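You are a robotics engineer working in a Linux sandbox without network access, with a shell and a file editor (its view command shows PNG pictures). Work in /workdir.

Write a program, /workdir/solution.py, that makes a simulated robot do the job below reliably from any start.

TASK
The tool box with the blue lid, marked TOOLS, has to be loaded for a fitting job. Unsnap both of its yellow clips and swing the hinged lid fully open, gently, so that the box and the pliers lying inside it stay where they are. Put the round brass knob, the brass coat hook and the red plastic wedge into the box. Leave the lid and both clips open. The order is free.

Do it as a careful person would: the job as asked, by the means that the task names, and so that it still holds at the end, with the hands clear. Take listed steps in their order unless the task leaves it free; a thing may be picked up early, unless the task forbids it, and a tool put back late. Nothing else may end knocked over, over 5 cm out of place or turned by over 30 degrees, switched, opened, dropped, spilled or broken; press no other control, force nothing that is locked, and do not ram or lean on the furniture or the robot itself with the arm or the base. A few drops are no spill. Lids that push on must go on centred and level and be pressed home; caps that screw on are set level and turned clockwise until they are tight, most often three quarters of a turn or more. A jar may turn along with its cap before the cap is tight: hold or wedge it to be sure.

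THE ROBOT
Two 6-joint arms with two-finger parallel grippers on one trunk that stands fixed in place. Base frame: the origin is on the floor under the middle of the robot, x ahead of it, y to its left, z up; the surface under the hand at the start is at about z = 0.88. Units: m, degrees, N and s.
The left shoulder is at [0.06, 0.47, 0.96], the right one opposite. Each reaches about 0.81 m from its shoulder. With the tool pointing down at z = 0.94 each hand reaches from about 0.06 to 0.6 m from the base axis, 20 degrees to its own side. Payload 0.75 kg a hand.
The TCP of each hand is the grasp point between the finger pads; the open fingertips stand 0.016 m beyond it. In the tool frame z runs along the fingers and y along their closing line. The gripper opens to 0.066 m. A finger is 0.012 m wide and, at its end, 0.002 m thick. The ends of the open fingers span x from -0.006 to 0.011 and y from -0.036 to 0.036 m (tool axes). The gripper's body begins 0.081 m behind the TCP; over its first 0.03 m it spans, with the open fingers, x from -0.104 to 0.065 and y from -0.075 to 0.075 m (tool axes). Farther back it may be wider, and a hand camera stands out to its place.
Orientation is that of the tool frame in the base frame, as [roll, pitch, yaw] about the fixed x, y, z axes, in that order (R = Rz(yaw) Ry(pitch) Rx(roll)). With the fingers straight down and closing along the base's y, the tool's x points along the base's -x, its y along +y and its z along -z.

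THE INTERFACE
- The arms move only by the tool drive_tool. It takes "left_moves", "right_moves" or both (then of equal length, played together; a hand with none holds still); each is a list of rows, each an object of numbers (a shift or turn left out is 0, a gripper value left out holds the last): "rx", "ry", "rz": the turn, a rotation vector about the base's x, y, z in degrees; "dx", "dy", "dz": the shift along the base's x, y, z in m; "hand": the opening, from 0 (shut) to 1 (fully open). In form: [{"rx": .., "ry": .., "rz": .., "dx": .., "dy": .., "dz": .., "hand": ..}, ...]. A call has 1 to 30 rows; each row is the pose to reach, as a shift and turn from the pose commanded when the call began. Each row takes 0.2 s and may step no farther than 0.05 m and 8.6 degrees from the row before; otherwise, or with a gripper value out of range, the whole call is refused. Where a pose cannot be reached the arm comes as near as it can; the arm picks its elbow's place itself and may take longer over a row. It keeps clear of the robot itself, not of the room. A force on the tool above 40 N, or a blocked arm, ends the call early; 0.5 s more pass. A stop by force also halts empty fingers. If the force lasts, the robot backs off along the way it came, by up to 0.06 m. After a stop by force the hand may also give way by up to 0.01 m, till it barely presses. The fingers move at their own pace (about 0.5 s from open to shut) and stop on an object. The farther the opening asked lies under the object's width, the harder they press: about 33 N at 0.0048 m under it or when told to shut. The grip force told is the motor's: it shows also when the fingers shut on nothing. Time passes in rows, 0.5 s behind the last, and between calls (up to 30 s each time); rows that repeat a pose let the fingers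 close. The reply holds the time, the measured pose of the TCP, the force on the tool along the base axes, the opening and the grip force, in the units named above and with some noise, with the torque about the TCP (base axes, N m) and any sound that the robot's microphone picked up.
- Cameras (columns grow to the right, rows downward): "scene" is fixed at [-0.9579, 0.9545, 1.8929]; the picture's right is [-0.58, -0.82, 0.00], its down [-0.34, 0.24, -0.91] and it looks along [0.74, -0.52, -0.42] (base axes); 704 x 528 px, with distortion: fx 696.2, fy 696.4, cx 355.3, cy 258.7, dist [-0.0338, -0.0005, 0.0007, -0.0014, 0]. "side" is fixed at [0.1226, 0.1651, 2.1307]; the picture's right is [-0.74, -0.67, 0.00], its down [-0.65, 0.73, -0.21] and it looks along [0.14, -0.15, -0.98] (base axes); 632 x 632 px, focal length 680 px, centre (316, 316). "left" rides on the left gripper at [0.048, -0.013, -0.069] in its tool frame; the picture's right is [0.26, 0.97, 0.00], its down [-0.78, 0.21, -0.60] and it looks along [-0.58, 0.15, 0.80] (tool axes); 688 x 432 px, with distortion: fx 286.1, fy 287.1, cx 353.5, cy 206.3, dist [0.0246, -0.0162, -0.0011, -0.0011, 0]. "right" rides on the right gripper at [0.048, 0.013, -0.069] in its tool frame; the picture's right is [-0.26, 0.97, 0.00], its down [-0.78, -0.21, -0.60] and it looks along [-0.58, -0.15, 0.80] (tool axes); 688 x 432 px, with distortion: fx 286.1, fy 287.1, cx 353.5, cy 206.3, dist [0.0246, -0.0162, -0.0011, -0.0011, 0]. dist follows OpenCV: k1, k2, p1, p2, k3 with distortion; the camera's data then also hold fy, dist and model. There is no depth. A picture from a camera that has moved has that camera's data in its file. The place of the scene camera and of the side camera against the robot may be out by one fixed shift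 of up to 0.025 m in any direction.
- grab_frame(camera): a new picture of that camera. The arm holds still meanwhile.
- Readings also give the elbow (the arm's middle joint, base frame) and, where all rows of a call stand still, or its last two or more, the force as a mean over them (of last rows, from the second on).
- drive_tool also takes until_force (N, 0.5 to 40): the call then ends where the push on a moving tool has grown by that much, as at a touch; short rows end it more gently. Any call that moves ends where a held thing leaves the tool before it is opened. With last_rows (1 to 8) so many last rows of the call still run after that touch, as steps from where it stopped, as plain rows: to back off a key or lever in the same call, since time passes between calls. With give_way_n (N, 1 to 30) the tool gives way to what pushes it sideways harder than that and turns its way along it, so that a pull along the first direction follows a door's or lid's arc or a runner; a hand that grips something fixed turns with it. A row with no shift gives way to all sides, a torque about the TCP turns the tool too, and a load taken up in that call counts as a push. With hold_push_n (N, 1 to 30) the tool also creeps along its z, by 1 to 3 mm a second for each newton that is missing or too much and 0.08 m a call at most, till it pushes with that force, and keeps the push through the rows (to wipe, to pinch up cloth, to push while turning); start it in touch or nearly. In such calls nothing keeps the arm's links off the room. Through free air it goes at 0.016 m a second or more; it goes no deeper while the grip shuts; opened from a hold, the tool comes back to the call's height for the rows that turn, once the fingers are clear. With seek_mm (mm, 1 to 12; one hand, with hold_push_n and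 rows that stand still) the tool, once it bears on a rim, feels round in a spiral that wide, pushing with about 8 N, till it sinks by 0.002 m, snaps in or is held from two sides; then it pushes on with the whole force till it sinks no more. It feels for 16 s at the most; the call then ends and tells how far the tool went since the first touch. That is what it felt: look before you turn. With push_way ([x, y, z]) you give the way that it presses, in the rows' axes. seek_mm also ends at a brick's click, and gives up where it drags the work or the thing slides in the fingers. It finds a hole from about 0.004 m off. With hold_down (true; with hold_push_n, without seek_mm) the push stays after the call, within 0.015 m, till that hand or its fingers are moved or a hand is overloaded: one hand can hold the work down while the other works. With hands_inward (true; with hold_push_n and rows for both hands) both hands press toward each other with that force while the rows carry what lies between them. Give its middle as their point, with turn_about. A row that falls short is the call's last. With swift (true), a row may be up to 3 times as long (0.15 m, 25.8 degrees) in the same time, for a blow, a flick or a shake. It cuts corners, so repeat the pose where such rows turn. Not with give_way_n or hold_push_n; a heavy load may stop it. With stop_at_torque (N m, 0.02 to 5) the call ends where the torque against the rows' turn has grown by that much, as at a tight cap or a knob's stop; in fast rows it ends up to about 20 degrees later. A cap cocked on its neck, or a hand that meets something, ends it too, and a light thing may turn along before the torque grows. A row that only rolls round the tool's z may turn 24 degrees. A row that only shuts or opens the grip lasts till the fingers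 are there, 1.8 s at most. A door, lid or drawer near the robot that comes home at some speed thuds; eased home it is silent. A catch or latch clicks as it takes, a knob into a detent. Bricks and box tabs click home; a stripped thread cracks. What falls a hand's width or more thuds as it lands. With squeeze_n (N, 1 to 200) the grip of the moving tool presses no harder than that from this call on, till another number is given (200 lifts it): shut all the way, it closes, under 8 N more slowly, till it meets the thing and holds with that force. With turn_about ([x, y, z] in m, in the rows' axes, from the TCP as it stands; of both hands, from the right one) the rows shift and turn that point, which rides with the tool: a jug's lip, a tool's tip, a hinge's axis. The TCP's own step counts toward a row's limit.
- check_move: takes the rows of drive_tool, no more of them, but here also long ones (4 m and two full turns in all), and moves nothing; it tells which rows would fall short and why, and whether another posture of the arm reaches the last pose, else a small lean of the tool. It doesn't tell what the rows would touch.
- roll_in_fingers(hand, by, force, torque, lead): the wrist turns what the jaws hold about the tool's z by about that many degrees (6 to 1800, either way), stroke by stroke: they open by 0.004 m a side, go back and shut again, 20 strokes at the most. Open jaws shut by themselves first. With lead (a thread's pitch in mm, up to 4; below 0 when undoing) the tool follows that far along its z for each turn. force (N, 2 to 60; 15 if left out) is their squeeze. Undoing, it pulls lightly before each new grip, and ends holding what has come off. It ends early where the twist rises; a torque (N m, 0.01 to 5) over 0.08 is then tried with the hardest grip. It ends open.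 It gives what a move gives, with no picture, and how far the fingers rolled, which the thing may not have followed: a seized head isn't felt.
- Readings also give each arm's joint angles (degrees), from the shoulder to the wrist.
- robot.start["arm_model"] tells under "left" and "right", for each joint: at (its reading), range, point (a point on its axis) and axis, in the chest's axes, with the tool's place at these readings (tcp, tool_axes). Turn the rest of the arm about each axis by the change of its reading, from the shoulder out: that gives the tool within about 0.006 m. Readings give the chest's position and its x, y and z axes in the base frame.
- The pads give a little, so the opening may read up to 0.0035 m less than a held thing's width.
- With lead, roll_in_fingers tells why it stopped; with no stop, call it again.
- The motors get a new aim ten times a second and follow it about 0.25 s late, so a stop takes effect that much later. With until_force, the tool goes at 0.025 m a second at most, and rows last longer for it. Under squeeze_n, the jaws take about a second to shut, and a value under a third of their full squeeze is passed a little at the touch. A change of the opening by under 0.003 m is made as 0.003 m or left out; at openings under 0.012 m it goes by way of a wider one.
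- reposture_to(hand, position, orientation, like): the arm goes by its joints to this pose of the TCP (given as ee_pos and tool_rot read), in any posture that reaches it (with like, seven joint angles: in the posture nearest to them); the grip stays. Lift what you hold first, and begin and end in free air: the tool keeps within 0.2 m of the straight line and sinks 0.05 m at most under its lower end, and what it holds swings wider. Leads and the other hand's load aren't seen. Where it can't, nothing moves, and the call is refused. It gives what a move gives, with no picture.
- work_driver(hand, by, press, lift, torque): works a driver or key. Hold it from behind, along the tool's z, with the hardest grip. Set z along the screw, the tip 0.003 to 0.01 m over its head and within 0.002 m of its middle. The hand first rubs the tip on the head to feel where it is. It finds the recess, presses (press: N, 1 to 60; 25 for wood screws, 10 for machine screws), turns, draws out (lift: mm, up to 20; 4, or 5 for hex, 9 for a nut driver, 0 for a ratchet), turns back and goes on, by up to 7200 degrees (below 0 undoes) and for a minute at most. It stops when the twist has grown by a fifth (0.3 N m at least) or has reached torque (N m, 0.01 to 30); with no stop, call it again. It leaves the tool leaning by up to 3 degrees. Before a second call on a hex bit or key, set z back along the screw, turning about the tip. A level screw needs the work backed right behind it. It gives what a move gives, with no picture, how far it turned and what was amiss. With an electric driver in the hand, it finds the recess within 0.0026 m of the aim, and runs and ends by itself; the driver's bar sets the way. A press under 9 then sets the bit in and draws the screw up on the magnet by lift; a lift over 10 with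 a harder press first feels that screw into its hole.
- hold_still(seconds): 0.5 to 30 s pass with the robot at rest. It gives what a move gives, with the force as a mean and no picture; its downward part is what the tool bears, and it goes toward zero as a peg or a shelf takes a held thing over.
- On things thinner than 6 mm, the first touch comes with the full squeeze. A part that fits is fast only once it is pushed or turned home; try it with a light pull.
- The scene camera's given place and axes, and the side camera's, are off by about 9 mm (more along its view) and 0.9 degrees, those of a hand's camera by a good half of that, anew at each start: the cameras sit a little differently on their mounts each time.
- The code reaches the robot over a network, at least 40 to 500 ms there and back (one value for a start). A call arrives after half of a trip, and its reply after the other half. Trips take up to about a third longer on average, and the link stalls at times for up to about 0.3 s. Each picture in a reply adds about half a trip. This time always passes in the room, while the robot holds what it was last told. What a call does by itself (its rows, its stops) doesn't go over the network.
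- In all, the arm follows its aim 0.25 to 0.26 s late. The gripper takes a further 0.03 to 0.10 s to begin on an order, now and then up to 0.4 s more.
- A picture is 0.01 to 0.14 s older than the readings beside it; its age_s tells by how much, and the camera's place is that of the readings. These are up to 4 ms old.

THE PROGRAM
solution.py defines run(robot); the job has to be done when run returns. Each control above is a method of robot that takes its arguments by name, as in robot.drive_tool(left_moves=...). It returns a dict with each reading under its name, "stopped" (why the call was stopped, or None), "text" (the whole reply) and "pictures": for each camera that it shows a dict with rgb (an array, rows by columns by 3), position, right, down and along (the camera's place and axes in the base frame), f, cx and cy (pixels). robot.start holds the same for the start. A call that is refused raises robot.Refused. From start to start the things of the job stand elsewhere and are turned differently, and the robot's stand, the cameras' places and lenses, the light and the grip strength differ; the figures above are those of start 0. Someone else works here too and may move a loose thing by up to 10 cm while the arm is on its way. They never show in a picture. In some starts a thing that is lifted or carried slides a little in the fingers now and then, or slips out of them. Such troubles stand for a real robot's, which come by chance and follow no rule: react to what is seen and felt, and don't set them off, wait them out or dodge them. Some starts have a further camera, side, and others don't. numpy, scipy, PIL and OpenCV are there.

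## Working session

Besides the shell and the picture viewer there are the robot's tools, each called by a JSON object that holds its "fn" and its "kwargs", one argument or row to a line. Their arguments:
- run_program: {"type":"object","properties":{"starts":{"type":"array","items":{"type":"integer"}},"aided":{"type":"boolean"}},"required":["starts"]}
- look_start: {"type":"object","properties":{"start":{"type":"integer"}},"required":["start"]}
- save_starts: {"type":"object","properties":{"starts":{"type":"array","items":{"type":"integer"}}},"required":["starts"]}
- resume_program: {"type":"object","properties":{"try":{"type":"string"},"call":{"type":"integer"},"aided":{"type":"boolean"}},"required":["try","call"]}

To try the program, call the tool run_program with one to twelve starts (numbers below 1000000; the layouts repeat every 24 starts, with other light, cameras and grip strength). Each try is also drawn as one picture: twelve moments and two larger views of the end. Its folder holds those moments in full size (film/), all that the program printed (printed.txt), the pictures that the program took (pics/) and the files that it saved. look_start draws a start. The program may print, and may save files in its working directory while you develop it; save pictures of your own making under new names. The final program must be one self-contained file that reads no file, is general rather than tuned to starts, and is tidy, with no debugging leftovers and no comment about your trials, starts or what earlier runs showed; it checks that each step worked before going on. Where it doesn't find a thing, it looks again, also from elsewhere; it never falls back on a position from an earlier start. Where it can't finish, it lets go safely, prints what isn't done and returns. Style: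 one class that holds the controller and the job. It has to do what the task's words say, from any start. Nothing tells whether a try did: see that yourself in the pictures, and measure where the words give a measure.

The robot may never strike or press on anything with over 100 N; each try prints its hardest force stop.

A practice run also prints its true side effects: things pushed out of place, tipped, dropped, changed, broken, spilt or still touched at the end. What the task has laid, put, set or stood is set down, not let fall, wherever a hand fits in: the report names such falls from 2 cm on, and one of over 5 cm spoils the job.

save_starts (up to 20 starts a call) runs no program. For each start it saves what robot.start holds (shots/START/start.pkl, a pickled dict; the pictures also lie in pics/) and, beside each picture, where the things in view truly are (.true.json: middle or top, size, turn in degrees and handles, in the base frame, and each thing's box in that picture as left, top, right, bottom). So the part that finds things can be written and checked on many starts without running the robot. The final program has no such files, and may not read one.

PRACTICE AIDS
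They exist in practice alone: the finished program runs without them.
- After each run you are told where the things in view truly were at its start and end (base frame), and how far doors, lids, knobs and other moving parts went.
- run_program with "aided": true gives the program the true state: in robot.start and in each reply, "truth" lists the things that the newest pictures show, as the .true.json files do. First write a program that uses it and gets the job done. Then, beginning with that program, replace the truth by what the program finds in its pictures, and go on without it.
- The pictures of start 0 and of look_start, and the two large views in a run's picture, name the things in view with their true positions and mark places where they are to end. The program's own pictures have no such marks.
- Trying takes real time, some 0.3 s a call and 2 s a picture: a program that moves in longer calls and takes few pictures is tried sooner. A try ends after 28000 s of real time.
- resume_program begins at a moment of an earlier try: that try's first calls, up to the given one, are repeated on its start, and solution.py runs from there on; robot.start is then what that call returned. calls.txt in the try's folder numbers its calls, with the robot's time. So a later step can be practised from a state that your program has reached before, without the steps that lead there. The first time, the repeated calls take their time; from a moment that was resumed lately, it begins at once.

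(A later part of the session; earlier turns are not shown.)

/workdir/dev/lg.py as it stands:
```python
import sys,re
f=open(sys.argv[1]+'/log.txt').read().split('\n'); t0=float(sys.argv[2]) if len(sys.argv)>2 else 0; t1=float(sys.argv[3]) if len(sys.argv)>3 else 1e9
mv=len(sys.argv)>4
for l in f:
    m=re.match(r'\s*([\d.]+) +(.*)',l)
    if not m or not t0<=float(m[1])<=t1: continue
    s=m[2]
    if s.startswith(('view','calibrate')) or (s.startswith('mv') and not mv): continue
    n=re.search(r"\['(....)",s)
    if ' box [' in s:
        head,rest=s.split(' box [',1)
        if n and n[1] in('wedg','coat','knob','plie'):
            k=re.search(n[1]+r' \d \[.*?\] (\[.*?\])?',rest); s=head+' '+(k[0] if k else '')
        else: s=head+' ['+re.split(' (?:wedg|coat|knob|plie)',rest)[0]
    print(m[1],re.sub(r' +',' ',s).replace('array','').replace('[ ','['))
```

{"fn": "run_program", "kwargs": {
  "starts": [0,3,7,9,12,16,17,19],
  "aided": true
}}

```text
start 0: the program ran to its end; ended at 495 s after 328 calls; force stops 0; side effects: wedge on the floor; wedge was dropped, not set down; picture: runs/017_start0/film.png
truly, at the start (base frame, m): tool box left latch middle [0.291, 0.23, 1.006], turned to 0.0 degrees (shut 0.0, open 90.0); tool box right latch middle [0.291, -0.01, 1.006], turned to 0.0 degrees (shut 0.0, open 90.0); tool box lid middle [0.408, 0.11, 1.048], turned to -0.0 degrees (shut 0.0, open 100.0); cabinet knob middle [0.388, -0.169, 0.892], turned -65.0 degrees; tool box middle [0.41, 0.11, 0.96], turned -90.0 degrees; coat hook middle [0.38, 0.414, 0.887], turned -33.0 degrees; levelling wedge middle [0.348, -0.329, 0.887], turned 41.0 degrees; parts cup middle [0.37, -0.51, 0.92], turned -90.0 degrees; screw cup middle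 [0.37, 0.67, 0.92], turned -90.0 degrees; medium wire connector drawer middle [0.667, 0.432, 1.202], slid to 0.0 (shut 0.0, open 0.111); small metric wire connector drawer middle [0.667, -0.428, 1.1], slid to 0.0 (shut 0.0, open 0.111); medium metric fluted dowel drawer middle [0.667, 0.432, 1.1], slid to -0.0 (shut 0.0, open 0.111); small wire connector drawer middle [0.667, 0.528, 1.202], slid to 0.0 (shut 0.0, open 0.111); large metric wire connector drawer middle [0.667, -0.524, 1.1], slid to 0.0 (shut 0.0, open 0.111); small metric fluted dowel drawer middle [0.667, 0.528, 1.1], slid to 0.0 (shut 0.0, open 0.111); medium door bumper drawer middle [0.667, 0.432, 1.268], slid to 0.0 (shut 0.0, open 0.111)
truly, at the end (base frame, m): tool box left latch middle [0.292, 0.237, 1.0], turned to 90.0 degrees (shut 0.0, open 90.0); tool box right latch middle [0.291, -0.015, 1.0], turned to 90.0 degrees (shut 0.0, open 90.0); tool box lid middle [0.541, 0.111, 1.143], turned to 100.0 degrees (shut 0.0, open 100.0); cabinet knob middle [0.467, 0.039, 0.897], turned -96.0 degrees; tool box middle [0.41, 0.111, 0.96], turned -90.0 degrees; coat hook middle [0.407, 0.245, 0.892], turned 90.0 degrees; levelling wedge middle [0.176, -0.197, 0.001], turned 33.0 degrees; pliers middle [0.403, 0.11, 0.893], turned -90.0 degrees; parts cup middle [0.37, -0.51, 0.92], turned -90.0 degrees; screw cup middle [0.37, 0.67, 0.92], turned -90.0 degrees; medium wire connector drawer middle [0.667, 0.432, 1.202], slid to 0.0 (shut 0.0, open 0.111); medium metric fluted dowel drawer middle [0.667, 0.432, 1.1], slid to -0.0 (shut 0.0, open 0.111); small wire connector drawer middle [0.667, 0.528, 1.202], slid to 0.0 (shut 0.0, open 0.111); small metric fluted dowel drawer middle [0.667,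 0.528, 1.1], slid to 0.0 (shut 0.0, open 0.111); medium door bumper drawer middle [0.667, 0.432, 1.268], slid to 0.0 (shut 0.0, open 0.111); small door bumper drawer middle [0.667, 0.528, 1.268], slid to -0.0 (shut 0.0, open 0.111)
truly, parts that move: tool box left latch turns from 0 (shut) to 90 (open) degrees: 0 at the start, 0 to 90 on the way, 90 at the end; tool box right latch turns from 0 (shut) to 90 (open) degrees: 0 at the start, 0 to 90 on the way, 90 at the end; tool box lid turns from 0 (shut) to 100 (open) degrees: -0 at the start, -0 to 100 on the way, 100 at the end; medium wire connector drawer slides from 0 (shut) to 111 (open) mm: 0 at the start, 0 to 0 on the way, 0 at the end; small metric wire connector drawer slides from 0 (shut) to 111 (open) mm: 0 at the start, 0 to 0 on the way, 0 at the end; medium metric fluted dowel drawer slides from 0 (shut) to 111 (open) mm: -0 at the start, -0 to -0 on the way, -0 at the end; small wire connector drawer slides from 0 (shut) to 111 (open) mm: 0 at the start, 0 to 0 on the way, 0 at the end; large metric wire connector drawer slides from 0 (shut) to 111 (open) mm: 0 at the start, 0 to 0 on the way, 0 at the end
Trouble with the wedge: the wedge was not found.
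Trouble with the wedge: the wedge was not found.
Trouble with the wedge: the wedge was not found.
Not done: the wedge.

start 3: the program ran to its end; ended at 350 s after 186 calls; force stops 0; side effects: none; picture: runs/017_start3/film.png
truly, at the start (base frame, m): tool box left latch middle [0.252, 0.17, 1.006], turned to 0.0 degrees (shut 0.0, open 90.0); tool box right latch middle [0.252, -0.07, 1.006], turned to 0.0 degrees (shut 0.0, open 90.0); tool box lid middle [0.369, 0.05, 1.048], turned to -0.0 degrees (shut 0.0, open 100.0); cabinet knob middle [0.278, -0.258, 0.892], turned 71.0 degrees; tool box middle [0.371, 0.05, 0.96], turned -90.0 degrees; coat hook middle [0.444, 0.376, 0.887], turned -96.0 degrees; levelling wedge middle [0.536, -0.366, 0.887], turned 155.0 degrees; parts cup middle [0.37, -0.51, 0.92], turned -90.0 degrees; screw cup middle [0.331, 0.61, 0.92], turned -90.0 degrees; medium wire connector drawer middle [0.667, 0.432, 1.202], slid to 0.0 (shut 0.0, open 0.111); medium metric fluted dowel drawer middle [0.667, 0.432, 1.1], slid to -0.0 (shut 0.0, open 0.111); small metric wire connector drawer middle [0.667, -0.428, 1.1], slid to 0.0 (shut 0.0, open 0.111); small wire connector drawer middle [0.667, 0.528, 1.202], slid to 0.0 (shut 0.0, open 0.111); small metric fluted dowel drawer middle [0.667, 0.528, 1.1], slid to 0.0 (shut 0.0, open 0.111); large metric wire connector drawer middle [0.667, -0.524, 1.1], slid to 0.0 (shut 0.0, open 0.111); medium door bumper drawer middle [0.667, 0.432, 1.268], slid to 0.0 (shut 0.0, open 0.111)
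truly, at the end (base frame, m): tool box left latch middle [0.252, 0.175, 1.0], turned to 90.0 degrees (shut 0.0, open 90.0); tool box right latch middle [0.253, -0.078, 1.0], turned to 90.0 degrees (shut 0.0, open 90.0); tool box lid middle [0.502, 0.05, 1.143], turned to 99.8 degrees (shut 0.0, open 100.0); cabinet knob middle [0.427, 0.005, 0.897], turned -3.0 degrees; tool box middle [0.372, 0.049, 0.96], turned -90.0 degrees; coat hook middle [0.369, 0.179, 0.892], turned 89.0 degrees; levelling wedge middle [0.415, -0.075, 0.892], turned 64.0 degrees; pliers middle [0.364, 0.048, 0.893], turned -90.0 degrees; parts cup middle [0.37, -0.51, 0.92], turned -90.0 degrees; screw cup middle [0.331, 0.61, 0.92], turned -90.0 degrees; medium wire connector drawer middle [0.667, 0.432, 1.202], slid to 0.0 (shut 0.0, open 0.111); small metric wire connector drawer middle [0.667, -0.428, 1.1], slid to 0.0 (shut 0.0, open 0.111); large metric wire connector drawer middle [0.667, -0.524, 1.1], slid to 0.0 (shut 0.0, open 0.111); medium metric fluted dowel drawer middle [0.667, 0.432, 1.1], slid to -0.0 (shut 0.0, open 0.111); small wire connector drawer middle [0.667, 0.528, 1.202], slid to 0.0 (shut 0.0, open 0.111); small metric fluted dowel drawer middle [0.667, 0.528, 1.1], slid to 0.0 (shut 0.0, open 0.111)
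truly, parts that move: tool box left latch turns from 0 (shut) to 90 (open) degrees: 0 at the start, 0 to 90 on the way, 90 at the end; tool box right latch turns from 0 (shut) to 90 (open) degrees: 0 at the start, 0 to 90 on the way, 90 at the end; tool box lid turns from 0 (shut) to 100 (open) degrees: -0 at the start, -0 to 99.8 on the way, 99.8 at the end; medium wire connector drawer slides from 0 (shut) to 111 (open) mm: 0 at the start, 0 to 0 on the way, 0 at the end; medium metric fluted dowel drawer slides from 0 (shut) to 111 (open) mm: -0 at the start, -0 to -0 on the way, -0 at the end; small metric wire connector drawer slides from 0 (shut) to 111 (open) mm: 0 at the start, 0 to 0 on the way, 0 at the end; small wire connector drawer slides from 0 (shut) to 111 (open) mm: 0 at the start, 0 to 0 on the way, 0 at the end; small metric fluted dowel drawer slides from 0 (shut) to 111 (open) mm: 0 at the start, 0 to 0 on the way, 0 at the end
The box is open and loaded.

start 7: the program ran to its end; ended at 336 s after 170 calls; force stops 0; side effects: none; picture: runs/017_start7/film.png
truly, at the start (base frame, m): tool box left latch middle [0.291, 0.214, 1.006], turned to 0.0 degrees (shut 0.0, open 90.0); tool box right latch middle [0.291, -0.026, 1.006], turned to 0.0 degrees (shut 0.0, open 90.0); tool box lid middle [0.408, 0.094, 1.048], turned to -0.0 degrees (shut 0.0, open 100.0); cabinet knob middle [0.44, -0.215, 0.892], turned -141.0 degrees; tool box middle [0.41, 0.094, 0.96], turned -90.0 degrees; coat hook middle [0.303, 0.406, 0.887], turned 174.0 degrees; levelling wedge middle [0.371, -0.304, 0.887], turned 13.0 degrees; parts cup middle [0.37, -0.51, 0.92], turned -90.0 degrees; screw cup middle [0.37, 0.654, 0.92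], turned -90.0 degrees; large angle bracket middle [0.635, -0.315, 1.102], turned 9.0 degrees; medium wire connector drawer middle [0.667, 0.432, 1.202], slid to 0.0 (shut 0.0, open 0.111); medium metric fluted dowel drawer middle [0.667, 0.432, 1.1], slid to -0.0 (shut 0.0, open 0.111); small metric wire connector drawer middle [0.667, -0.428, 1.1], slid to 0.0 (shut 0.0, open 0.111); small wire connector drawer middle [0.667, 0.528, 1.202], slid to 0.0 (shut 0.0, open 0.111); large metric wire connector drawer middle [0.667, -0.524, 1.1], slid to 0.0 (shut 0.0, open 0.111); small metric fluted dowel drawer middle [0.667, 0.528, 1.1], slid to 0.0 (shut 0.0, open 0.111)
truly, at the end (base frame, m): tool box left latch middle [0.291, 0.221, 1.0], turned to 90.0 degrees (shut 0.0, open 90.0); tool box right latch middle [0.291, -0.032, 1.0], turned to 90.0 degrees (shut 0.0, open 90.0); tool box lid middle [0.54, 0.094, 1.143], turned to 100.0 degrees (shut 0.0, open 100.0); cabinet knob middle [0.471, 0.07, 0.897], turned 124.0 degrees; tool box middle [0.41, 0.094, 0.96], turned -90.0 degrees; coat hook middle [0.408, 0.235, 0.892], turned 92.0 degrees; levelling wedge middle [0.455, -0.011, 0.892], turned 88.0 degrees; pliers middle [0.402, 0.094, 0.893], turned -90.0 degrees; parts cup middle [0.37, -0.51, 0.92], turned -90.0 degrees; screw cup middle [0.37, 0.654, 0.92], turned -90.0 degrees; large angle bracket middle [0.635, -0.315, 1.102], turned 9.0 degrees; medium wire connector drawer middle [0.667, 0.432, 1.202], slid to 0.0 (shut 0.0, open 0.111); small wire connector drawer middle [0.667, 0.528, 1.202], slid to 0.0 (shut 0.0, open 0.111); medium metric fluted dowel drawer middle [0.667, 0.432, 1.1], slid to -0.0 (shut 0.0, open 0.111); small metric fluted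 dowel drawer middle [0.667, 0.528, 1.1], slid to 0.0 (shut 0.0, open 0.111); small metric wire connector drawer middle [0.667, -0.428, 1.1], slid to 0.0 (shut 0.0, open 0.111)
truly, parts that move: tool box left latch turns from 0 (shut) to 90 (open) degrees: 0 at the start, 0 to 90 on the way, 90 at the end; tool box right latch turns from 0 (shut) to 90 (open) degrees: 0 at the start, 0 to 90 on the way, 90 at the end; tool box lid turns from 0 (shut) to 100 (open) degrees: -0 at the start, -0 to 100 on the way, 100 at the end; medium wire connector drawer slides from 0 (shut) to 111 (open) mm: 0 at the start, 0 to 0 on the way, 0 at the end; medium metric fluted dowel drawer slides from 0 (shut) to 111 (open) mm: -0 at the start, -0 to -0 on the way, -0 at the end; small metric wire connector drawer slides from 0 (shut) to 111 (open) mm: 0 at the start, 0 to 0 on the way, 0 at the end; small wire connector drawer slides from 0 (shut) to 111 (open) mm: 0 at the start, 0 to 0 on the way, 0 at the end; large metric wire connector drawer slides from 0 (shut) to 111 (open) mm: 0 at the start, 0 to 0 on the way, 0 at the end
The box is open and loaded.

start 9: the program ran to its end; ended at 338 s after 182 calls; force stops 0; side effects: none; picture: runs/017_start9/film.png
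truly, at the start (base frame, m): tool box left latch middle [0.253, 0.17, 1.006], turned to 0.0 degrees (shut 0.0, open 90.0); tool box right latch middle [0.253, -0.07, 1.006], turned to 0.0 degrees (shut 0.0, open 90.0); tool box lid middle [0.37, 0.05, 1.048], turned to -0.0 degrees (shut 0.0, open 100.0); cabinet knob middle [0.335, -0.294, 0.892], turned 89.0 degrees; tool box middle [0.372, 0.05, 0.96], turned -90.0 degrees; coat hook middle [0.405, 0.409, 0.887], turned -62.0 degrees; levelling wedge middle [0.451, -0.27, 0.887], turned -52.0 degrees; parts cup middle [0.37, -0.51, 0.92], turned -90.0 degrees; screw cup middle [0.332, 0.61, 0.92], turned -90.0 degrees; small door bumper middle [0.641, 0.528, 1.259], turned 86.0 degrees; large angle bracket middle [0.635, -0.315, 1.102], turned 9.0 degrees; large angle bracket middle [0.633, -0.351, 1.102], turned -172.0 degrees; medium wire connector drawer middle [0.667, 0.432, 1.202], slid to 0.0 (shut 0.0, open 0.111); medium metric fluted dowel drawer middle [0.667, 0.432, 1.1], slid to -0.0 (shut 0.0, open 0.111); small wire connector drawer middle [0.667, 0.528, 1.202], slid to 0.0 (shut 0.0, open 0.111); small metric wire connector drawer middle [0.667, -0.428, 1.1], slid to 0.0 (shut 0.0, open 0.111)
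truly, at the end (base frame, m): tool box left latch middle [0.256, 0.176, 1.0], turned to 90.0 degrees (shut 0.0, open 90.0); tool box right latch middle [0.255, -0.076, 1.0], turned to 90.0 degrees (shut 0.0, open 90.0); tool box lid middle [0.505, 0.05, 1.143], turned to 100.0 degrees (shut 0.0, open 100.0); cabinet knob middle [0.421, -0.006, 0.897], turned 14.0 degrees; tool box middle [0.374, 0.05, 0.96], turned -90.0 degrees; coat hook middle [0.372, 0.177, 0.892], turned 89.0 degrees; levelling wedge middle [0.333, -0.074, 0.892], turned 42.0 degrees; pliers middle [0.367, 0.049, 0.893], turned -90.0 degrees; parts cup middle [0.37, -0.51, 0.92], turned -90.0 degrees; screw cup middle [0.332, 0.61, 0.92], turned -90.0 degrees; small door bumper middle [0.641, 0.528, 1.259], turned 86.0 degrees; large angle bracket middle [0.633, -0.351, 1.102], turned -172.0 degrees; large angle bracket middle [0.635, -0.315, 1.102], turned 9.0 degrees; medium wire connector drawer middle [0.667, 0.432, 1.202], slid to 0.0 (shut 0.0, open 0.111); medium metric fluted dowel drawer middle [0.667, 0.432, 1.1], slid to -0.0 (shut 0.0, open 0.111); small wire connector drawer middle [0.667, 0.528, 1.202], slid to 0.0 (shut 0.0, open 0.111)
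truly, parts that move: tool box left latch turns from 0 (shut) to 90 (open) degrees: 0 at the start, 0 to 90 on the way, 90 at the end; tool box right latch turns from 0 (shut) to 90 (open) degrees: 0 at the start, 0 to 90 on the way, 90 at the end; tool box lid turns from 0 (shut) to 100 (open) degrees: -0 at the start, -0 to 100 on the way, 100 at the end; medium wire connector drawer slides from 0 (shut) to 111 (open) mm: 0 at the start, 0 to 0 on the way, 0 at the end; medium metric fluted dowel drawer slides from 0 (shut) to 111 (open) mm: -0 at the start, -0 to -0 on the way, -0 at the end; small wire connector drawer slides from 0 (shut) to 111 (open) mm: 0 at the start, 0 to 0 on the way, 0 at the end; small metric wire connector drawer slides from 0 (shut) to 111 (open) mm: 0 at the start, 0 to 0 on the way, 0 at the end; small door bumper drawer slides from 0 (shut) to 111 (open) mm: -0 at the start, -0 to -0 on the way, -0 at the end
Trouble with the lid: the lid is not fully open.
The box is open and loaded.

start 12: the program ran to its end; ended at 295 s after 183 calls; force stops 1, the hardest at 40 N; side effects: none; picture: runs/017_start12/film.png
truly, at the start (base frame, m): tool box left latch middle [0.291, -0.004, 1.006], turned to 0.0 degrees (shut 0.0, open 90.0); tool box right latch middle [0.291, -0.244, 1.006], turned to 0.0 degrees (shut 0.0, open 90.0); tool box lid middle [0.408, -0.124, 1.048], turned to -0.0 degrees (shut 0.0, open 100.0); cabinet knob middle [0.31, -0.404, 0.892], turned -6.0 degrees; tool box middle [0.41, -0.124, 0.96], turned -90.0 degrees; coat hook middle [0.422, 0.301, 0.887], turned 81.0 degrees; levelling wedge middle [0.396, -0.486, 0.887], turned 26.0 degrees; screw cup middle [0.37, 0.436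, 0.92], turned -90.0 degrees; parts cup middle [0.37, -0.61, 0.92], turned -90.0 degrees; medium door bumper middle [0.619, 0.316, 1.26], turned -100.0 degrees; small wire connector drawer middle [0.667, 0.428, 1.202], slid to 0.0 (shut 0.0, open 0.111); large angle bracket drawer middle [0.667, -0.432, 1.1], slid to 0.0 (shut 0.0, open 0.111); tiny wire connector drawer middle [0.667, 0.524, 1.202], slid to 0.0 (shut 0.0, open 0.111); small metric fluted dowel drawer middle [0.667, 0.428, 1.1], slid to 0.0 (shut 0.0, open 0.111); small metric wire connector drawer middle [0.667, -0.528, 1.1], slid to 0.0 (shut 0.0, open 0.111); tiny metric fluted dowel drawer middle [0.667, 0.524, 1.1], slid to 0.0 (shut 0.0, open 0.111)
truly, at the end (base frame, m): tool box left latch middle [0.29, -0.003, 1.0], turned to 90.0 degrees (shut 0.0, open 90.0); tool box right latch middle [0.294, -0.255, 1.0], turned to 90.0 degrees (shut 0.0, open 90.0); tool box lid middle [0.536, -0.126, 1.144], turned to 97.1 degrees (shut 0.0, open 100.0); cabinet knob middle [0.451, -0.241, 0.897], turned -155.0 degrees; tool box middle [0.411, -0.128, 0.96], turned -89.0 degrees; coat hook middle [0.419, -0.002, 0.892], turned 134.0 degrees; levelling wedge middle [0.366, -0.251, 0.892], turned 105.0 degrees; pliers middle [0.403, -0.129, 0.893], turned -89.0 degrees; screw cup middle [0.37, 0.436, 0.92], turned -90.0 degrees; parts cup middle [0.37, -0.61, 0.92], turned -90.0 degrees; large angle bracket drawer middle [0.667, -0.432, 1.1], slid to 0.0 (shut 0.0, open 0.111); small metric wire connector drawer middle [0.667, -0.528, 1.1], slid to 0.0 (shut 0.0, open 0.111); medium door bumper middle [0.619, 0.316, 1.26], turned -100.0 degrees; small wire connector drawer middle [0.667, 0.428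, 1.202], slid to 0.0 (shut 0.0, open 0.111); tiny wire connector drawer middle [0.667, 0.524, 1.202], slid to 0.0 (shut 0.0, open 0.111); small metric fluted dowel drawer middle [0.667, 0.428, 1.1], slid to 0.0 (shut 0.0, open 0.111)
truly, parts that move: tool box left latch turns from 0 (shut) to 90 (open) degrees: 0 at the start, 0 to 90 on the way, 90 at the end; tool box right latch turns from 0 (shut) to 90 (open) degrees: 0 at the start, 0 to 90 on the way, 90 at the end; tool box lid turns from 0 (shut) to 100 (open) degrees: -0 at the start, -0 to 97.1 on the way, 97.1 at the end; small wire connector drawer slides from 0 (shut) to 111 (open) mm: 0 at the start, 0 to 0 on the way, 0 at the end; large angle bracket drawer slides from 0 (shut) to 111 (open) mm: 0 at the start, 0 to 0 on the way, 0 at the end; tiny wire connector drawer slides from 0 (shut) to 111 (open) mm: 0 at the start, 0 to 0 on the way, 0 at the end; small metric fluted dowel drawer slides from 0 (shut) to 111 (open) mm: 0 at the start, 0 to 0 on the way, 0 at the end; small metric wire connector drawer slides from 0 (shut) to 111 (open) mm: 0 at the start, 0 to 0 on the way, 0 at the end
Trying again, as a move was stopped in row 1 (left hand): the force on the tool passed its limit at 40 N (the readings are from after the stop); the commanded pose is now the measured one.
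The box is open and loaded.

start 16: the program ran to its end; ended at 648 s after 396 calls; force stops 0; side effects: hook on the floor; picture: runs/017_start16/film.png
truly, at the start (base frame, m): tool box left latch middle [0.291, -0.018, 1.006], turned to 0.0 degrees (shut 0.0, open 90.0); tool box right latch middle [0.291, -0.258, 1.006], turned to 0.0 degrees (shut 0.0, open 90.0); tool box lid middle [0.408, -0.138, 1.048], turned to -0.0 degrees (shut 0.0, open 100.0); cabinet knob middle [0.268, -0.396, 0.892], turned -60.0 degrees; tool box middle [0.41, -0.138, 0.96], turned -90.0 degrees; coat hook middle [0.452, 0.236, 0.887], turned -51.0 degrees; levelling wedge middle [0.536, -0.571, 0.887], turned -173.0 degrees; screw cup middle [0.37, 0.422, 0.92], turned -90.0 degrees; parts cup middle [0.37, -0.61, 0.92], turned -90.0 degrees; small wire connector drawer middle [0.667, 0.428, 1.202], slid to 0.0 (shut 0.0, open 0.111); tiny wire connector drawer middle [0.667, 0.524, 1.202], slid to 0.0 (shut 0.0, open 0.111); large angle bracket drawer middle [0.667, -0.432, 1.1], slid to 0.0 (shut 0.0, open 0.111); small metric fluted dowel drawer middle [0.667, 0.428, 1.1], slid to 0.0 (shut 0.0, open 0.111); tiny metric fluted dowel drawer middle [0.667, 0.524, 1.1], slid to 0.0 (shut 0.0, open 0.111); small metric wire connector drawer middle [0.667, -0.528, 1.1], slid to 0.0 (shut 0.0, open 0.111); small door bumper drawer middle [0.667, 0.428, 1.268], slid to -0.0 (shut 0.0, open 0.111)
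truly, at the end (base frame, m): tool box left latch middle [0.292, -0.003, 1.0], turned to 90.0 degrees (shut 0.0, open 90.0); tool box right latch middle [0.287, -0.255, 1.0], turned to 90.0 degrees (shut 0.0, open 90.0); tool box lid middle [0.539, -0.134, 1.143], turned to 100.0 degrees (shut 0.0, open 100.0); cabinet knob middle [0.414, -0.266, 0.897], turned 120.0 degrees; tool box middle [0.408, -0.131, 0.96], turned -91.0 degrees; coat hook middle [0.253, 0.091, 0.023], turned -79.0 degrees; levelling wedge middle [0.441, -0.006, 0.892], turned -34.0 degrees; pliers middle [0.401, -0.132, 0.893], turned -91.0 degrees; screw cup middle [0.37, 0.422, 0.92], turned -90.0 degrees; parts cup middle [0.37, -0.61, 0.92], turned -90.0 degrees; small wire connector drawer middle [0.667, 0.428, 1.202], slid to 0.0 (shut 0.0, open 0.111); small metric fluted dowel drawer middle [0.667, 0.428, 1.1], slid to 0.0 (shut 0.0, open 0.111); tiny wire connector drawer middle [0.667, 0.524, 1.202], slid to 0.0 (shut 0.0, open 0.111); tiny metric fluted dowel drawer middle [0.667, 0.524, 1.1], slid to 0.0 (shut 0.0, open 0.111); large angle bracket drawer middle [0.667, -0.432, 1.1], slid to 0.0 (shut 0.0, open 0.111); small door bumper drawer middle [0.667, 0.428, 1.268], slid to -0.0 (shut 0.0, open 0.111)
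truly, parts that move: tool box left latch turns from 0 (shut) to 90 (open) degrees: 0 at the start, 0 to 90 on the way, 90 at the end; tool box right latch turns from 0 (shut) to 90 (open) degrees: 0 at the start, 0 to 90 on the way, 90 at the end; tool box lid turns from 0 (shut) to 100 (open) degrees: -0 at the start, -0 to 100 on the way, 100 at the end; small wire connector drawer slides from 0 (shut) to 111 (open) mm: 0 at the start, 0 to 0 on the way, 0 at the end; tiny wire connector drawer slides from 0 (shut) to 111 (open) mm: 0 at the start, 0 to 0 on the way, 0 at the end; large angle bracket drawer slides from 0 (shut) to 111 (open) mm: 0 at the start, 0 to 0 on the way, 0 at the end; small metric fluted dowel drawer slides from 0 (shut) to 111 (open) mm: 0 at the start, 0 to 0 on the way, 0 at the end; tiny metric fluted dowel drawer slides from 0 (shut) to 111 (open) mm: 0 at the start, 0 to 0 on the way, 0 at the end
Trouble with the coat hook: the coat hook was not found.
Trouble with the coat hook: the coat hook was not found.
Trouble with the coat hook: the coat hook was not found.
Not done: the coat hook.

start 17: the program ran to its end; ended at 262 s after 161 calls; force stops 0; side effects: none; picture: runs/017_start17/film.png
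truly, at the start (base frame, m): tool box left latch middle [0.291, 0.076, 1.006], turned to 0.0 degrees (shut 0.0, open 90.0); tool box right latch middle [0.291, -0.164, 1.006], turned to 0.0 degrees (shut 0.0, open 90.0); tool box lid middle [0.408, -0.044, 1.048], turned to -0.0 degrees (shut 0.0, open 100.0); cabinet knob middle [0.266, -0.274, 0.892], turned 96.0 degrees; tool box middle [0.41, -0.044, 0.96], turned -90.0 degrees; coat hook middle [0.301, 0.364, 0.887], turned 77.0 degrees; levelling wedge middle [0.515, -0.476, 0.887], turned -25.0 degrees; screw cup middle [0.37, 0.516, 0.92], turned -90.0 degrees; parts cup middle [0.37, -0.56, 0.92], turned -90.0 degrees; small wire connector drawer middle [0.667, 0.478, 1.202], slid to 0.0 (shut 0.0, open 0.111); small metric wire connector drawer middle [0.667, -0.478, 1.1], slid to 0.0 (shut 0.0, open 0.111); small metric fluted dowel drawer middle [0.667, 0.478, 1.1], slid to 0.0 (shut 0.0, open 0.111); medium inch hex nut middle [0.622, 0.383, 1.325], turned 94.0 degrees; medium wire connector drawer middle [0.667, 0.382, 1.202], slid to 0.0 (shut 0.0, open 0.111); medium metric fluted dowel drawer middle [0.667, 0.382, 1.1], slid to -0.0 (shut 0.0, open 0.111); large angle bracket drawer middle [0.667, -0.382, 1.1], slid to 0.0 (shut 0.0, open 0.111)
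truly, at the end (base frame, m): tool box left latch middle [0.292, 0.081, 1.0], turned to 90.0 degrees (shut 0.0, open 90.0); tool box right latch middle [0.293, -0.171, 1.0], turned to 90.0 degrees (shut 0.0, open 90.0); tool box lid middle [0.542, -0.044, 1.143], turned to 100.0 degrees (shut 0.0, open 100.0); cabinet knob middle [0.452, -0.155, 0.897], turned -51.0 degrees; tool box middle [0.411, -0.045, 0.96], turned -90.0 degrees; coat hook middle [0.432, 0.091, 0.892], turned 81.0 degrees; levelling wedge middle [0.366, -0.175, 0.892], turned -129.0 degrees; pliers middle [0.403, -0.046, 0.893], turned -90.0 degrees; screw cup middle [0.37, 0.516, 0.92], turned -90.0 degrees; parts cup middle [0.37, -0.56, 0.92], turned -90.0 degrees; small metric wire connector drawer middle [0.667, -0.478, 1.1], slid to 0.0 (shut 0.0, open 0.111); small wire connector drawer middle [0.667, 0.478, 1.202], slid to 0.0 (shut 0.0, open 0.111); small metric fluted dowel drawer middle [0.667, 0.478, 1.1], slid to 0.0 (shut 0.0, open 0.111); medium inch hex nut middle [0.622, 0.383, 1.325], turned 94.0 degrees; large angle bracket drawer middle [0.667, -0.382, 1.1], slid to 0.0 (shut 0.0, open 0.111); medium wire connector drawer middle [0.667, 0.382, 1.202], slid to 0.0 (shut 0.0, open 0.111)
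truly, parts that move: tool box left latch turns from 0 (shut) to 90 (open) degrees: 0 at the start, 0 to 90 on the way, 90 at the end; tool box right latch turns from 0 (shut) to 90 (open) degrees: 0 at the start, 0 to 90 on the way, 90 at the end; tool box lid turns from 0 (shut) to 100 (open) degrees: -0 at the start, -0 to 100 on the way, 100 at the end; small wire connector drawer slides from 0 (shut) to 111 (open) mm: 0 at the start, 0 to 0 on the way, 0 at the end; small metric wire connector drawer slides from 0 (shut) to 111 (open) mm: 0 at the start, 0 to 0 on the way, 0 at the end; small metric fluted dowel drawer slides from 0 (shut) to 111 (open) mm: 0 at the start, 0 to 0 on the way, 0 at the end; medium wire connector drawer slides from 0 (shut) to 111 (open) mm: 0 at the start, 0 to 0 on the way, 0 at the end; medium metric fluted dowel drawer slides from 0 (shut) to 111 (open) mm: -0 at the start, -0 to -0 on the way, -0 at the end
The box is open and loaded.

start 19: the program ran to its end; ended at 666 s after 326 calls; force stops 0; side effects: none; picture: runs/017_start19/film.png
truly, at the start (base frame, m): tool box left latch middle [0.341, -0.003, 1.006], turned to 0.0 degrees (shut 0.0, open 90.0); tool box right latch middle [0.341, -0.243, 1.006], turned to 0.0 degrees (shut 0.0, open 90.0); tool box lid middle [0.458, -0.123, 1.048], turned to -0.0 degrees (shut 0.0, open 100.0); cabinet knob middle [0.35, -0.401, 0.892], turned -140.0 degrees; tool box middle [0.46, -0.123, 0.96], turned -90.0 degrees; coat hook middle [0.451, 0.165, 0.887], turned -173.0 degrees; levelling wedge middle [0.487, -0.467, 0.887], turned -132.0 degrees; screw cup middle [0.42, 0.437, 0.92], turned -90.0 degrees; parts cup middle [0.42, -0.61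, 0.92], turned -90.0 degrees; small angle bracket middle [0.667, -0.316, 1.098], turned -86.0 degrees; small wire connector drawer middle [0.717, 0.428, 1.202], slid to 0.0 (shut 0.0, open 0.111); small metric fluted dowel drawer middle [0.717, 0.428, 1.1], slid to 0.0 (shut 0.0, open 0.111); tiny wire connector drawer middle [0.717, 0.524, 1.202], slid to 0.0 (shut 0.0, open 0.111); large angle bracket drawer middle [0.717, -0.432, 1.1], slid to 0.0 (shut 0.0, open 0.111); tiny metric fluted dowel drawer middle [0.717, 0.524, 1.1], slid to 0.0 (shut 0.0, open 0.111); small metric wire connector drawer middle [0.717, -0.528, 1.1], slid to 0.0 (shut 0.0, open 0.111)
truly, at the end (base frame, m): tool box left latch middle [0.341, 0.0, 1.0], turned to 90.0 degrees (shut 0.0, open 90.0); tool box right latch middle [0.343, -0.253, 1.0], turned to 90.0 degrees (shut 0.0, open 90.0); tool box lid middle [0.592, -0.125, 1.143], turned to 100.0 degrees (shut 0.0, open 100.0); cabinet knob middle [0.441, -0.247, 0.897], turned 2.0 degrees; tool box middle [0.461, -0.126, 0.96], turned -90.0 degrees; coat hook middle [0.459, 0.006, 0.892], turned -94.0 degrees; levelling wedge middle [0.502, -0.248, 0.892], turned 64.0 degrees; pliers middle [0.454, -0.127, 0.893], turned -90.0 degrees; screw cup middle [0.42, 0.437, 0.92], turned -90.0 degrees; parts cup middle [0.42, -0.61, 0.92], turned -90.0 degrees; small angle bracket middle [0.667, -0.316, 1.098], turned -86.0 degrees; large angle bracket drawer middle [0.717, -0.432, 1.1], slid to 0.0 (shut 0.0, open 0.111); small wire connector drawer middle [0.717, 0.428, 1.202], slid to 0.0 (shut 0.0, open 0.111); tiny wire connector drawer middle [0.717, 0.524, 1.202], slid to 0.0 (shut 0.0, open 0.111); small metric wire connector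 drawer middle [0.717, -0.528, 1.1], slid to 0.0 (shut 0.0, open 0.111); small metric fluted dowel drawer middle [0.717, 0.428, 1.1], slid to 0.0 (shut 0.0, open 0.111)
truly, parts that move: tool box left latch turns from 0 (shut) to 90 (open) degrees: 0 at the start, 0 to 90 on the way, 90 at the end; tool box right latch turns from 0 (shut) to 90 (open) degrees: 0 at the start, 0 to 90 on the way, 90 at the end; tool box lid turns from 0 (shut) to 100 (open) degrees: -0 at the start, -0 to 100 on the way, 100 at the end; small wire connector drawer slides from 0 (shut) to 111 (open) mm: 0 at the start, 0 to 0 on the way, 0 at the end; small metric fluted dowel drawer slides from 0 (shut) to 111 (open) mm: 0 at the start, 0 to 0 on the way, 0 at the end; tiny wire connector drawer slides from 0 (shut) to 111 (open) mm: 0 at the start, 0 to 0 on the way, 0 at the end; large angle bracket drawer slides from 0 (shut) to 111 (open) mm: 0 at the start, 0 to 0 on the way, 0 at the end; tiny metric fluted dowel drawer slides from 0 (shut) to 111 (open) mm: 0 at the start, 0 to 0 on the way, 0 at the end
Trouble with the coat hook: the coat hook could not be set down in it.
Trouble with the coat hook: the coat hook could not be set down in it.
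The box is open and loaded.
```

```bash
cd /workdir; python3 dev/lg.py runs/017_start0 130 230 1 | grep -v recognise | sed -n '/landing/,$p' | head -32 | cut -c1-170; echo; python3 dev/lg.py runs/017_start16 130 330 1 | grep -v recognise | sed -n '/landing/,$p' | head -62 | cut -c1-150
```

```text
143.3 landing ['wedge'] price 102.35 right hold 0.08 tilt -10 w 0.042 (([0.0497, -0.099 ]), ([-281., -2., -17., 23.])) 3.0s
143.3 landing ['wedge'] price 2.27 left hold 1.38 tilt -50 w 0.042 (([-0.0015, -0.131 ]), ([-89., 7., -1., 3.])) 2.5s
143.3 landing ['wedge'] price 102.31 right hold 0.07 tilt -10 w 0.042 (([0.0488, -0.0949]), ([-277., -3., -16., 12.])) 3.4s
143.3 shifting ['wedge'] price 3.40 right hold 0.08 tilt -10 w 0.042 [0.248 -0.1488 -0.1396] 6.7s
154.7 mv r take [0.3304 -0.3362 0.944 ] err [-1.4 0.4 2.4] F [12.0, 5.9, 1.2] w 0.066 q [24, -12, 127, 4, 56, -20] 
155.5 mv r take [0.3303 -0.3365 0.9437] err [-1.5 0.1 2.1] F [11.3, 6.8, 1.0] w 0.066 q [24, -12, 127, 4, 56, -20] 
156.3 mv r take [0.3319 -0.3377 0.9425] err [0.1 -1.1 0.8] F [1.7, 2.7, 7.0] w 0.066 q [24, -12, 127, 4, 55, -21] 
156.3 track ['right', 'wedge'] True ('wedge', 0, (0.94), (1.0)) [0.402 0.118 0.016] [-8, 7, 1] ang [89, 90, 96] [90.0, 90.0, 100.0]
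157.6 mv r take [0.3364 -0.3359 0.9157] err [0.4 -1.3 0.7] F [2.3, 0.5, 7.7] w 0.066 q [24, -9, 129, 4, 49, -20] 
157.6 track ['right', 'wedge'] True ('wedge', 0, (0.93), (1.0)) [0.402 0.118 0.016] [-8, 7, 1] ang [89, 90, 96] [90.0, 90.0, 100.0]
158.9 mv r take [0.3379 -0.3334 0.8977] err [-0.2 -0.8 0.4] F [2.2, 2.1, 7.1] w 0.066 q [24, -6, 131, 5, 45, -22] 
160.4 mv r take [0.338 -0.3336 0.8973] err [-0.1 -1. 0. ] F [-0.1, 0.0, 6.1] w 0.0408 q [24, -6, 131, 5, 45, -22] 
160.4 take ['wedge'] wedg 0 [0.348 -0.323] [0, 6, 2]
166.0 mv r shift [0.2347 -0.1478 0.9081] err [0. 0.3 -1.2] F [-4.8, -12.9, -1.6] w 0.0408 q [67, 6, 113, -13, 58, 81] 
167.4 mv r shift [0.234 -0.1477 0.8981] err [-0.6 0.4 -0.2] F [0.8, 2.2, 10.2] w 0.0408 q [67, 8, 114, -13, 57, 81] 
169.2 mv r shift [0.2343 -0.1477 0.8982] err [-0.3 0.4 -0.1] F [0.0, -2.7, -0.7] w 0.0528 q [67, 8, 114, -13, 57, 81] ['heard: thud']
171.0 mv r shift [0.2273 -0.1464 0.9503] err [0.4 0.7 -3.4] F [0.9, -0.8, -9.2] w 0.0528 q [68, 3, 108, -11, 67, 80] 
171.9 mv r shift [0.227 -0.1463 0.9519] err [0.1 0.8 -1.7] F [2.9, 2.1, -6.0] w 0.0658 q [68, 3, 108, -11, 67, 80] 
171.9 shift ['wedge'] wedg 0 [0.248 -0.15 ] [-100, 179, -48]
173.4 mv r locate [0.2406 -0.1477 0.997 ] err [-0.5 0.6 0.1] F [-2.9, -1.4, -8.0] w 0.0658 q [59, 3, 99, 4, 79, 80] 
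173.4 MOVED levelling wedge [0.348, -0.329, 0.887] [0.177, -0.186, 0.032] tilt 131
174.8 mv r locate [0.1947 -0.1167 0.9932] err [0. -1.2 0.3] F [-5.2, -14.2, -6.4] w 0.0658 q [68, 8, 92, 1, 85, 85] 
176.6 mv r locate [0.2735 -0.1207 1.115 ] err [-3.1 -0. -1. ] F [-9.8, -13.9, -12.3] w 0.0658 q [58, 10, 67, 1, 101, 57] 
178.3 mv r locate [0.2797 -0.2683 1.1241] err [1.8 -0.5 0.7] F [8.5, 10.2, 8.7] w 0.0658 q [43, -10, 89, 0, 102, 41] 
180.3 mv r locate [0.3017 -0.471 1.1578] err [0.7 -1. 1.5] F [11.4, 0.4, 8.0] w 0.0658 q [0, -19, 91, 0, 109, 0] 
183.9 mv l locate [0.2296 0.0481 1.1032] err [-1.2 -0.4 1. ] F [-4.8, 21.4, -10.8] w 0.066 q [-75, 23, 52, 16, 108, -25] 
187.4 mv l locate [0.303 0.4672 1.1585] err [2. -2.8 2.1] F [11.3, -1.7, 9.0] w 0.066 q [-1, -19, 90, 0, 109, -1] 
190.8 mv r locate [0.3706 -0.0599 1.1168] err [-2. -1. 2.] F [-16.2, -20.7, -14.9] w 0.0658 q [51, 29, 37, 4, 102, 35] 
193.0 mv r locate [0.4311 -0.1566 1.1309] err [0.3 2.4 -5.8] F [23.0, 19.9, 18.0] w 0.0658 q [40, 28, 35, 1, 110, -4] 
194.5 mv r locate [0.4288 -0.281 1.1088] err [0.9 -0. 0.3] F [16.6, 9.9, 9.5] w 0.0658 q [29, 9, 69, -4, 98, 0] 
196.7 mv r locate [0.2787 -0.4342 1.1334] err [0.6 0.8 3.5] F [8.9, 2.5, 6.7] w 0.0658 q [9, -24, 100, 0, 105, 1] 
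197.8 mv r locate [0.2995 -0.4711 1.1586] err [-1.5 -1.1 2.2] F [-9.0, 0.7, -11.8] w 0.0658 q [0, -20, 91, 0, 109, -1] 

142.1 landing ['coat hook'] price 102.54 left hold 0.12 tilt -20 w 0.045 (([0.0408, 0.1051]), ([29., -1., -13., 19.])) 3.3s
142.1 landing ['coat hook'] price 102.77 left hold 0.02 tilt 0 w 0.045 (([0.0471, 0.1123]), ([-44., -18., 12., 6.])) 3.6s
142.1 landing ['coat hook'] price 1.02 right hold 0.85 tilt -50 w 0.045 (([-0.0005, 0.1364]), ([91., 9., -0., 7.])) 2.7s
142.1 shifting ['coat hook'] price 1.87 left hold 0.02 tilt 0 w 0.045 [0.254 0.2431 4.5335] 7.4s
154.7 mv l take [0.4447 0.248 0.9435] err [-1.8 0.6 2.5] F [-10.4, 6.2, -0.1] w 0.066 q [-30, 19, 87, 0, 74, 20] 
155.5 mv l take [0.4449 0.2479 0.9431] err [-1.6 0.5 2.1] F [-9.7, 6.5, 0.8] w 0.066 q [-30, 19, 87, 0, 74, 21] 
156.2 mv l take [0.4464 0.2471 0.9395] err [-0.2 -0.3 -1.5] F [-15.1, 10.4, -5.1] w 0.066 q [-30, 20, 86, 0, 74, 20] 
156.2 track ['left', 'coat hook'] True ('coat hook', 0, (0.92), (1.0)) [0.411 -0.132 0.019] [0, 6, 1] ang [89, 90, 99] [90.0, 90.0, 100.0]
157.6 mv l take [0.4458 0.247 0.9143] err [-0.4 -0.7 0.3] F [4.8, -2.4, 6.2] w 0.066 q [-30, 21, 89, 0, 70, 20] 
157.6 track ['left', 'coat hook'] True ('coat hook', 0, (0.91), (1.0)) [0.411 -0.132 0.019] [0, 6, 1] ang [89, 90, 99] [90.0, 90.0, 100.0]
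159.2 mv l take [0.4458 0.2469 0.8967] err [-0.4 -0.4 0.7] F [1.7, -0.3, 7.7] w 0.066 q [-30, 23, 90, 0, 67, 20] 
160.7 mv l take [0.444 0.2452 0.8965] err [-2.1 -2.1 0.5] F [8.1, -4.6, 13.7] w 0.0451 q [-30, 23, 91, 0, 67, 20] 
160.7 take ['coat hook'] coat 0 [0.454 0.243] [2, 7, 1]
166.1 mv l shift [0.2531 0.2507 0.9085] err [1.1 -0.8 0.5] F [9.9, -11.5, -0.9] w 0.0451 q [-49, -4, 125, 0, 60, 52] 
167.4 mv l shift [0.2527 0.2504 0.8987] err [0.7 -1.1 1.7] F [0.8, -2.3, 7.0] w 0.0451 q [-49, -3, 127, 0, 57, 52] 
168.9 mv l shift [0.2524 0.2502 0.8985] err [0.3 -1.3 1.5] F [0.1, -0.1, 1.1] w 0.0574 q [-49, -3, 127, 0, 57, 52] 
170.7 mv l shift [0.2522 0.2508 0.9528] err [0.2 -0.7 -0.2] F [-1.1, 0.9, -10.8] w 0.0571 q [-49, -8, 121, 0, 68, 52] ['heard: thud, thud']
171.7 mv l shift [0.2527 0.2501 0.9544] err [0.7 -1.4 1.4] F [-1.7, 0.5, -8.4] w 0.066 q [-49, -8, 120, 0, 69, 52] 
171.7 shift ['coat hook'] coat 0 [0.254 0.242] [-198, 6, -50]
173.5 mv l locate [0.2457 0.2621 0.9929] err [-1.2 -0.3 0.7] F [-0.9, -1.2, -9.3] w 0.066 q [-46, -16, 120, -3, 73, 17] 
173.5 MOVED coat hook [0.452, 0.236, 0.887] [0.253, 0.091, 0.023] tilt 90
176.6 mv l locate [0.2248 0.1577 0.9957] err [-1.5 2.5 1. ] F [-5.7, 12.0, -5.6] w 0.066 q [-62, -3, 106, 0, 73, -25] 
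179.5 mv l locate [0.2147 0.269 0.9998] err [-0.8 -0.8 1.7] F [6.9, -11.0, 2.4] w 0.066 q [-54, -17, 120, 3, 80, -39] 
182.4 mv l locate [0.2278 0.1984 1.0015] err [-2.2 1.6 0.9] F [-6.3, 10.8, -5.1] w 0.066 q [-56, -7, 110, -4, 76, -64] 
184.6 mv l locate [0.2056 0.1867 0.9957] err [0.4 -0.1 2.3] F [2.5, -2.0, 6.5] w 0.066 q [-59, -7, 111, -7, 75, -65] 
188.3 mv l locate [0.2012 0.1047 0.9997] err [-1. 0.4 1.2] F [-5.2, 15.7, -7.8] w 0.066 q [-69, 7, 92, 1, 81, -28] 
191.3 mv l locate [0.2188 0.2596 1.0001] err [0. -1.5 3.2] F [6.4, -11.1, 4.7] w 0.066 q [-52, -15, 117, -1, 80, -18] 
194.5 mv l locate [0.1896 0.1118 0.9948] err [-0.7 2.5 0.8] F [-3.2, 14.3, -4.2] w 0.066 q [-72, 5, 96, 3, 78, -26] 
197.6 mv l locate [0.2021 0.1658 0.9938] err [-0.9 -1.1 -0.2] F [5.8, -14.2, 1.1] w 0.066 q [-65, -2, 105, 0, 79, 9] 
200.9 mv l locate [0.19 0.3111 1.0083] err [-0.3 -1. 3.4] F [5.8, -9.6, 4.6] w 0.066 q [-51, -29, 128, 1, 81, -21] 
203.5 mv l locate [0.1926 0.2328 0.9968] err [-2.3 2.2 2.1] F [-5.2, 11.4, -5.6] w 0.066 q [-60, -14, 118, -1, 78, -47] 
205.7 mv l locate [0.1811 0.2051 0.9942] err [-1. 2.5 1.7] F [-4.0, 11.8, -4.3] w 0.066 q [-67, -13, 117, 3, 74, -52] 
208.7 mv l locate [0.1918 0.0646 1.0037] err [-0.9 1.9 1. ] F [-5.0, 16.5, -6.0] w 0.066 q [-71, 13, 84, -1, 82, -23] 
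212.2 mv l locate [0.27 0.2155 1.1127] err [-0. -2.2 0.3] F [8.4, -12.5, 7.4] w 0.066 q [-53, -6, 87, 5, 98, -25] 
214.1 mv l locate [0.2777 0.3623 1.121 ] err [0.5 -1.3 2.4] F [9.7, -6.2, 7.6] w 0.066 q [-27, -22, 100, 1, 100, -36] 
216.5 mv l locate [0.2344 0.1261 1.0879] err [-0.6 2.4 -0.8] F [-5.3, 12.5, -8.2] w 0.066 q [-67, -7, 95, 8, 73, -31] 
219.0 mv l locate [0.4395 0.2237 1.1239] err [-1.2 -1.3 0.3] F [-19.2, 13.1, -16.5] w 0.066 q [-34, 20, 50, 2, 107, -5] 
221.0 mv l locate [0.4435 0.3586 1.1108] err [0.9 -0.7 -1.7] F [20.2, -7.6, 10.8] w 0.066 q [-20, 9, 70, 7, 101, 5] 
223.9 mv l locate [0.2906 0.5252 1.1203] err [1.4 -0.8 3.4] F [10.8, 1.8, 7.7] w 0.066 q [13, -21, 100, 0, 103, 7] 
227.9 mv l locate [0.402 0.0463 1.108 ] err [-1.2 -1. -1. ] F [-6.8, 9.4, -5.0] w 0.066 q [-54, 43, 15, 10, 110, -97] 
232.1 mv l locate [0.3029 0.4693 1.1601] err [2. -0.7 3.7] F [10.6, -1.8, 8.3] w 0.066 q [0, -19, 90, 0, 109, 0] 
235.5 mv r locate [0.4244 -0.1068 1.1011] err [-2. -1. 1.7] F [-15.3, -12.9, -9.5] w 0.066 q [40, 28, 43, 13, 99, -36] 
237.7 mv r locate [0.2515 -0.1486 1.1163] err [0.8 1.5 -1.5] F [8.9, 14.9, 9.1] w 0.066 q [62, -2, 82, -6, 92, 21] 
241.4 mv r locate [0.3022 -0.4684 1.1584] err [1.2 1.6 2.1] F [12.2, -0.2, 9.2] w 0.066 q [0, -19, 91, 0, 109, 0] 
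243.2 mv l locate [0.44 0.517 1.1255] err [-1.9 -1.4 1. ] F [-15.6, -2.7, -11.2] w 0.066 q [8, 4, 73, -2, 100, -29] 
245.5 mv l locate [0.3018 0.47 1.1588] err [0.8 -0. 2.5] F [11.0, 0.4, 9.4] w 0.066 q [0, -19, 91, 0, 109, 0] 
248.7 mv r locate [0.4048 -0.1552 1.1145] err [-2. -1.4 2.2] F [-17.9, -17.9, -14.2] w 0.066 q [42, 26, 42, 0, 112, 2] 
250.1 mv r locate [0.4293 -0.1659 1.1091] err [0.8 1.7 -5.9] F [20.3, 15.6, 12.6] w 0.066 q [38, 19, 56, 3, 95, -1] 
254.3 mv r locate [0.404 -0.3036 1.1003] err [2.5 1.9 -3. ] F [20.2, 8.5, 7.9] w 0.066 q [20, 14, 65, 11, 114, -128] 
255.9 mv r locate [0.4341 -0.2694 1.1093] err [0.3 0.2 -5. ] F [15.6, 7.7, 6.9] w 0.066 q [29, 11, 66, -2, 99, -119] 
257.2 mv r locate [0.4605 -0.28 1.1429] err [-1. 0.3 2.2] F [-18.2, -10.3, -16.1] w 0.066 q [29, 14, 56, -8, 102, -113] 
259.3 mv r locate [0.3256 -0.4615 1.1266] err [1.6 0.9 3.2] F [12.9, 1.2, 7.2] w 0.066 q [1, -16, 95, 1, 102, -107] 
262.4 mv r locate [0.4637 -0.4806 1.112 ] err [-1.9 0.4 2.7] F [-16.7, 1.9, -7.9] w 0.066 q [-4, 8, 71, 5, 99, -88] 
265.7 mv r locate [0.2993 -0.6059 1.1173] err [-0.6 -1. 2.1] F [12.1, -5.5, 9.1] w 0.066 q [-28, -17, 97, -3, 98, -99] 
267.5 mv r locate [0.4603 -0.6313 1.1262] err [-1.9 0.4 1.7] F [-18.7, 7.6, -13.9] w 0.066 q [-24, 15, 57, 4, 105, -104] 
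270.8 mv r locate [0.3084 -0.7927 1.109 ] err [0.7 -3.5 -4. ] F [13.9, -17.5, 9.7] w 0.066 q [-52, 14, 62, 0, 108, -116] 
273.2 mv r locate [0.4328 -0.7837 1.1083] err [-0.4 -0.2 2.1] F [-21.6, 20.1, -15.9] w 0.066 q [-43, 33, 32, 9, 115, -62] 
273.2 locate ['coat hook'] RAISED RuntimeError('the coat hook was not found')
273.2 stow ['coat hook'] RAISED RuntimeError('the coat hook was not found')
274.1 mv r let_go [0.4332 -0.7837 1.1086] err [0. -0.2 2.4] F [-20.4, 20.1, -16.0] w 0.066 q [-43, 33, 32, 9, 115, -62] 
275.1 mv r let_go [0.4333 -0.7842 1.1103] err [0.1 -0.5 1.7] F [0.0, 0.5, 2.5] w 0.066 q [-44, 34, 31, 10, 115, -62] 
275.9 mv r let_go [0.4335 -0.7844 1.1101] err [0.3 -0.7 1.5] F [4.0, -2.6, 5.9] w 0.066 q [-44, 33, 31, 10, 115, -62] 
```

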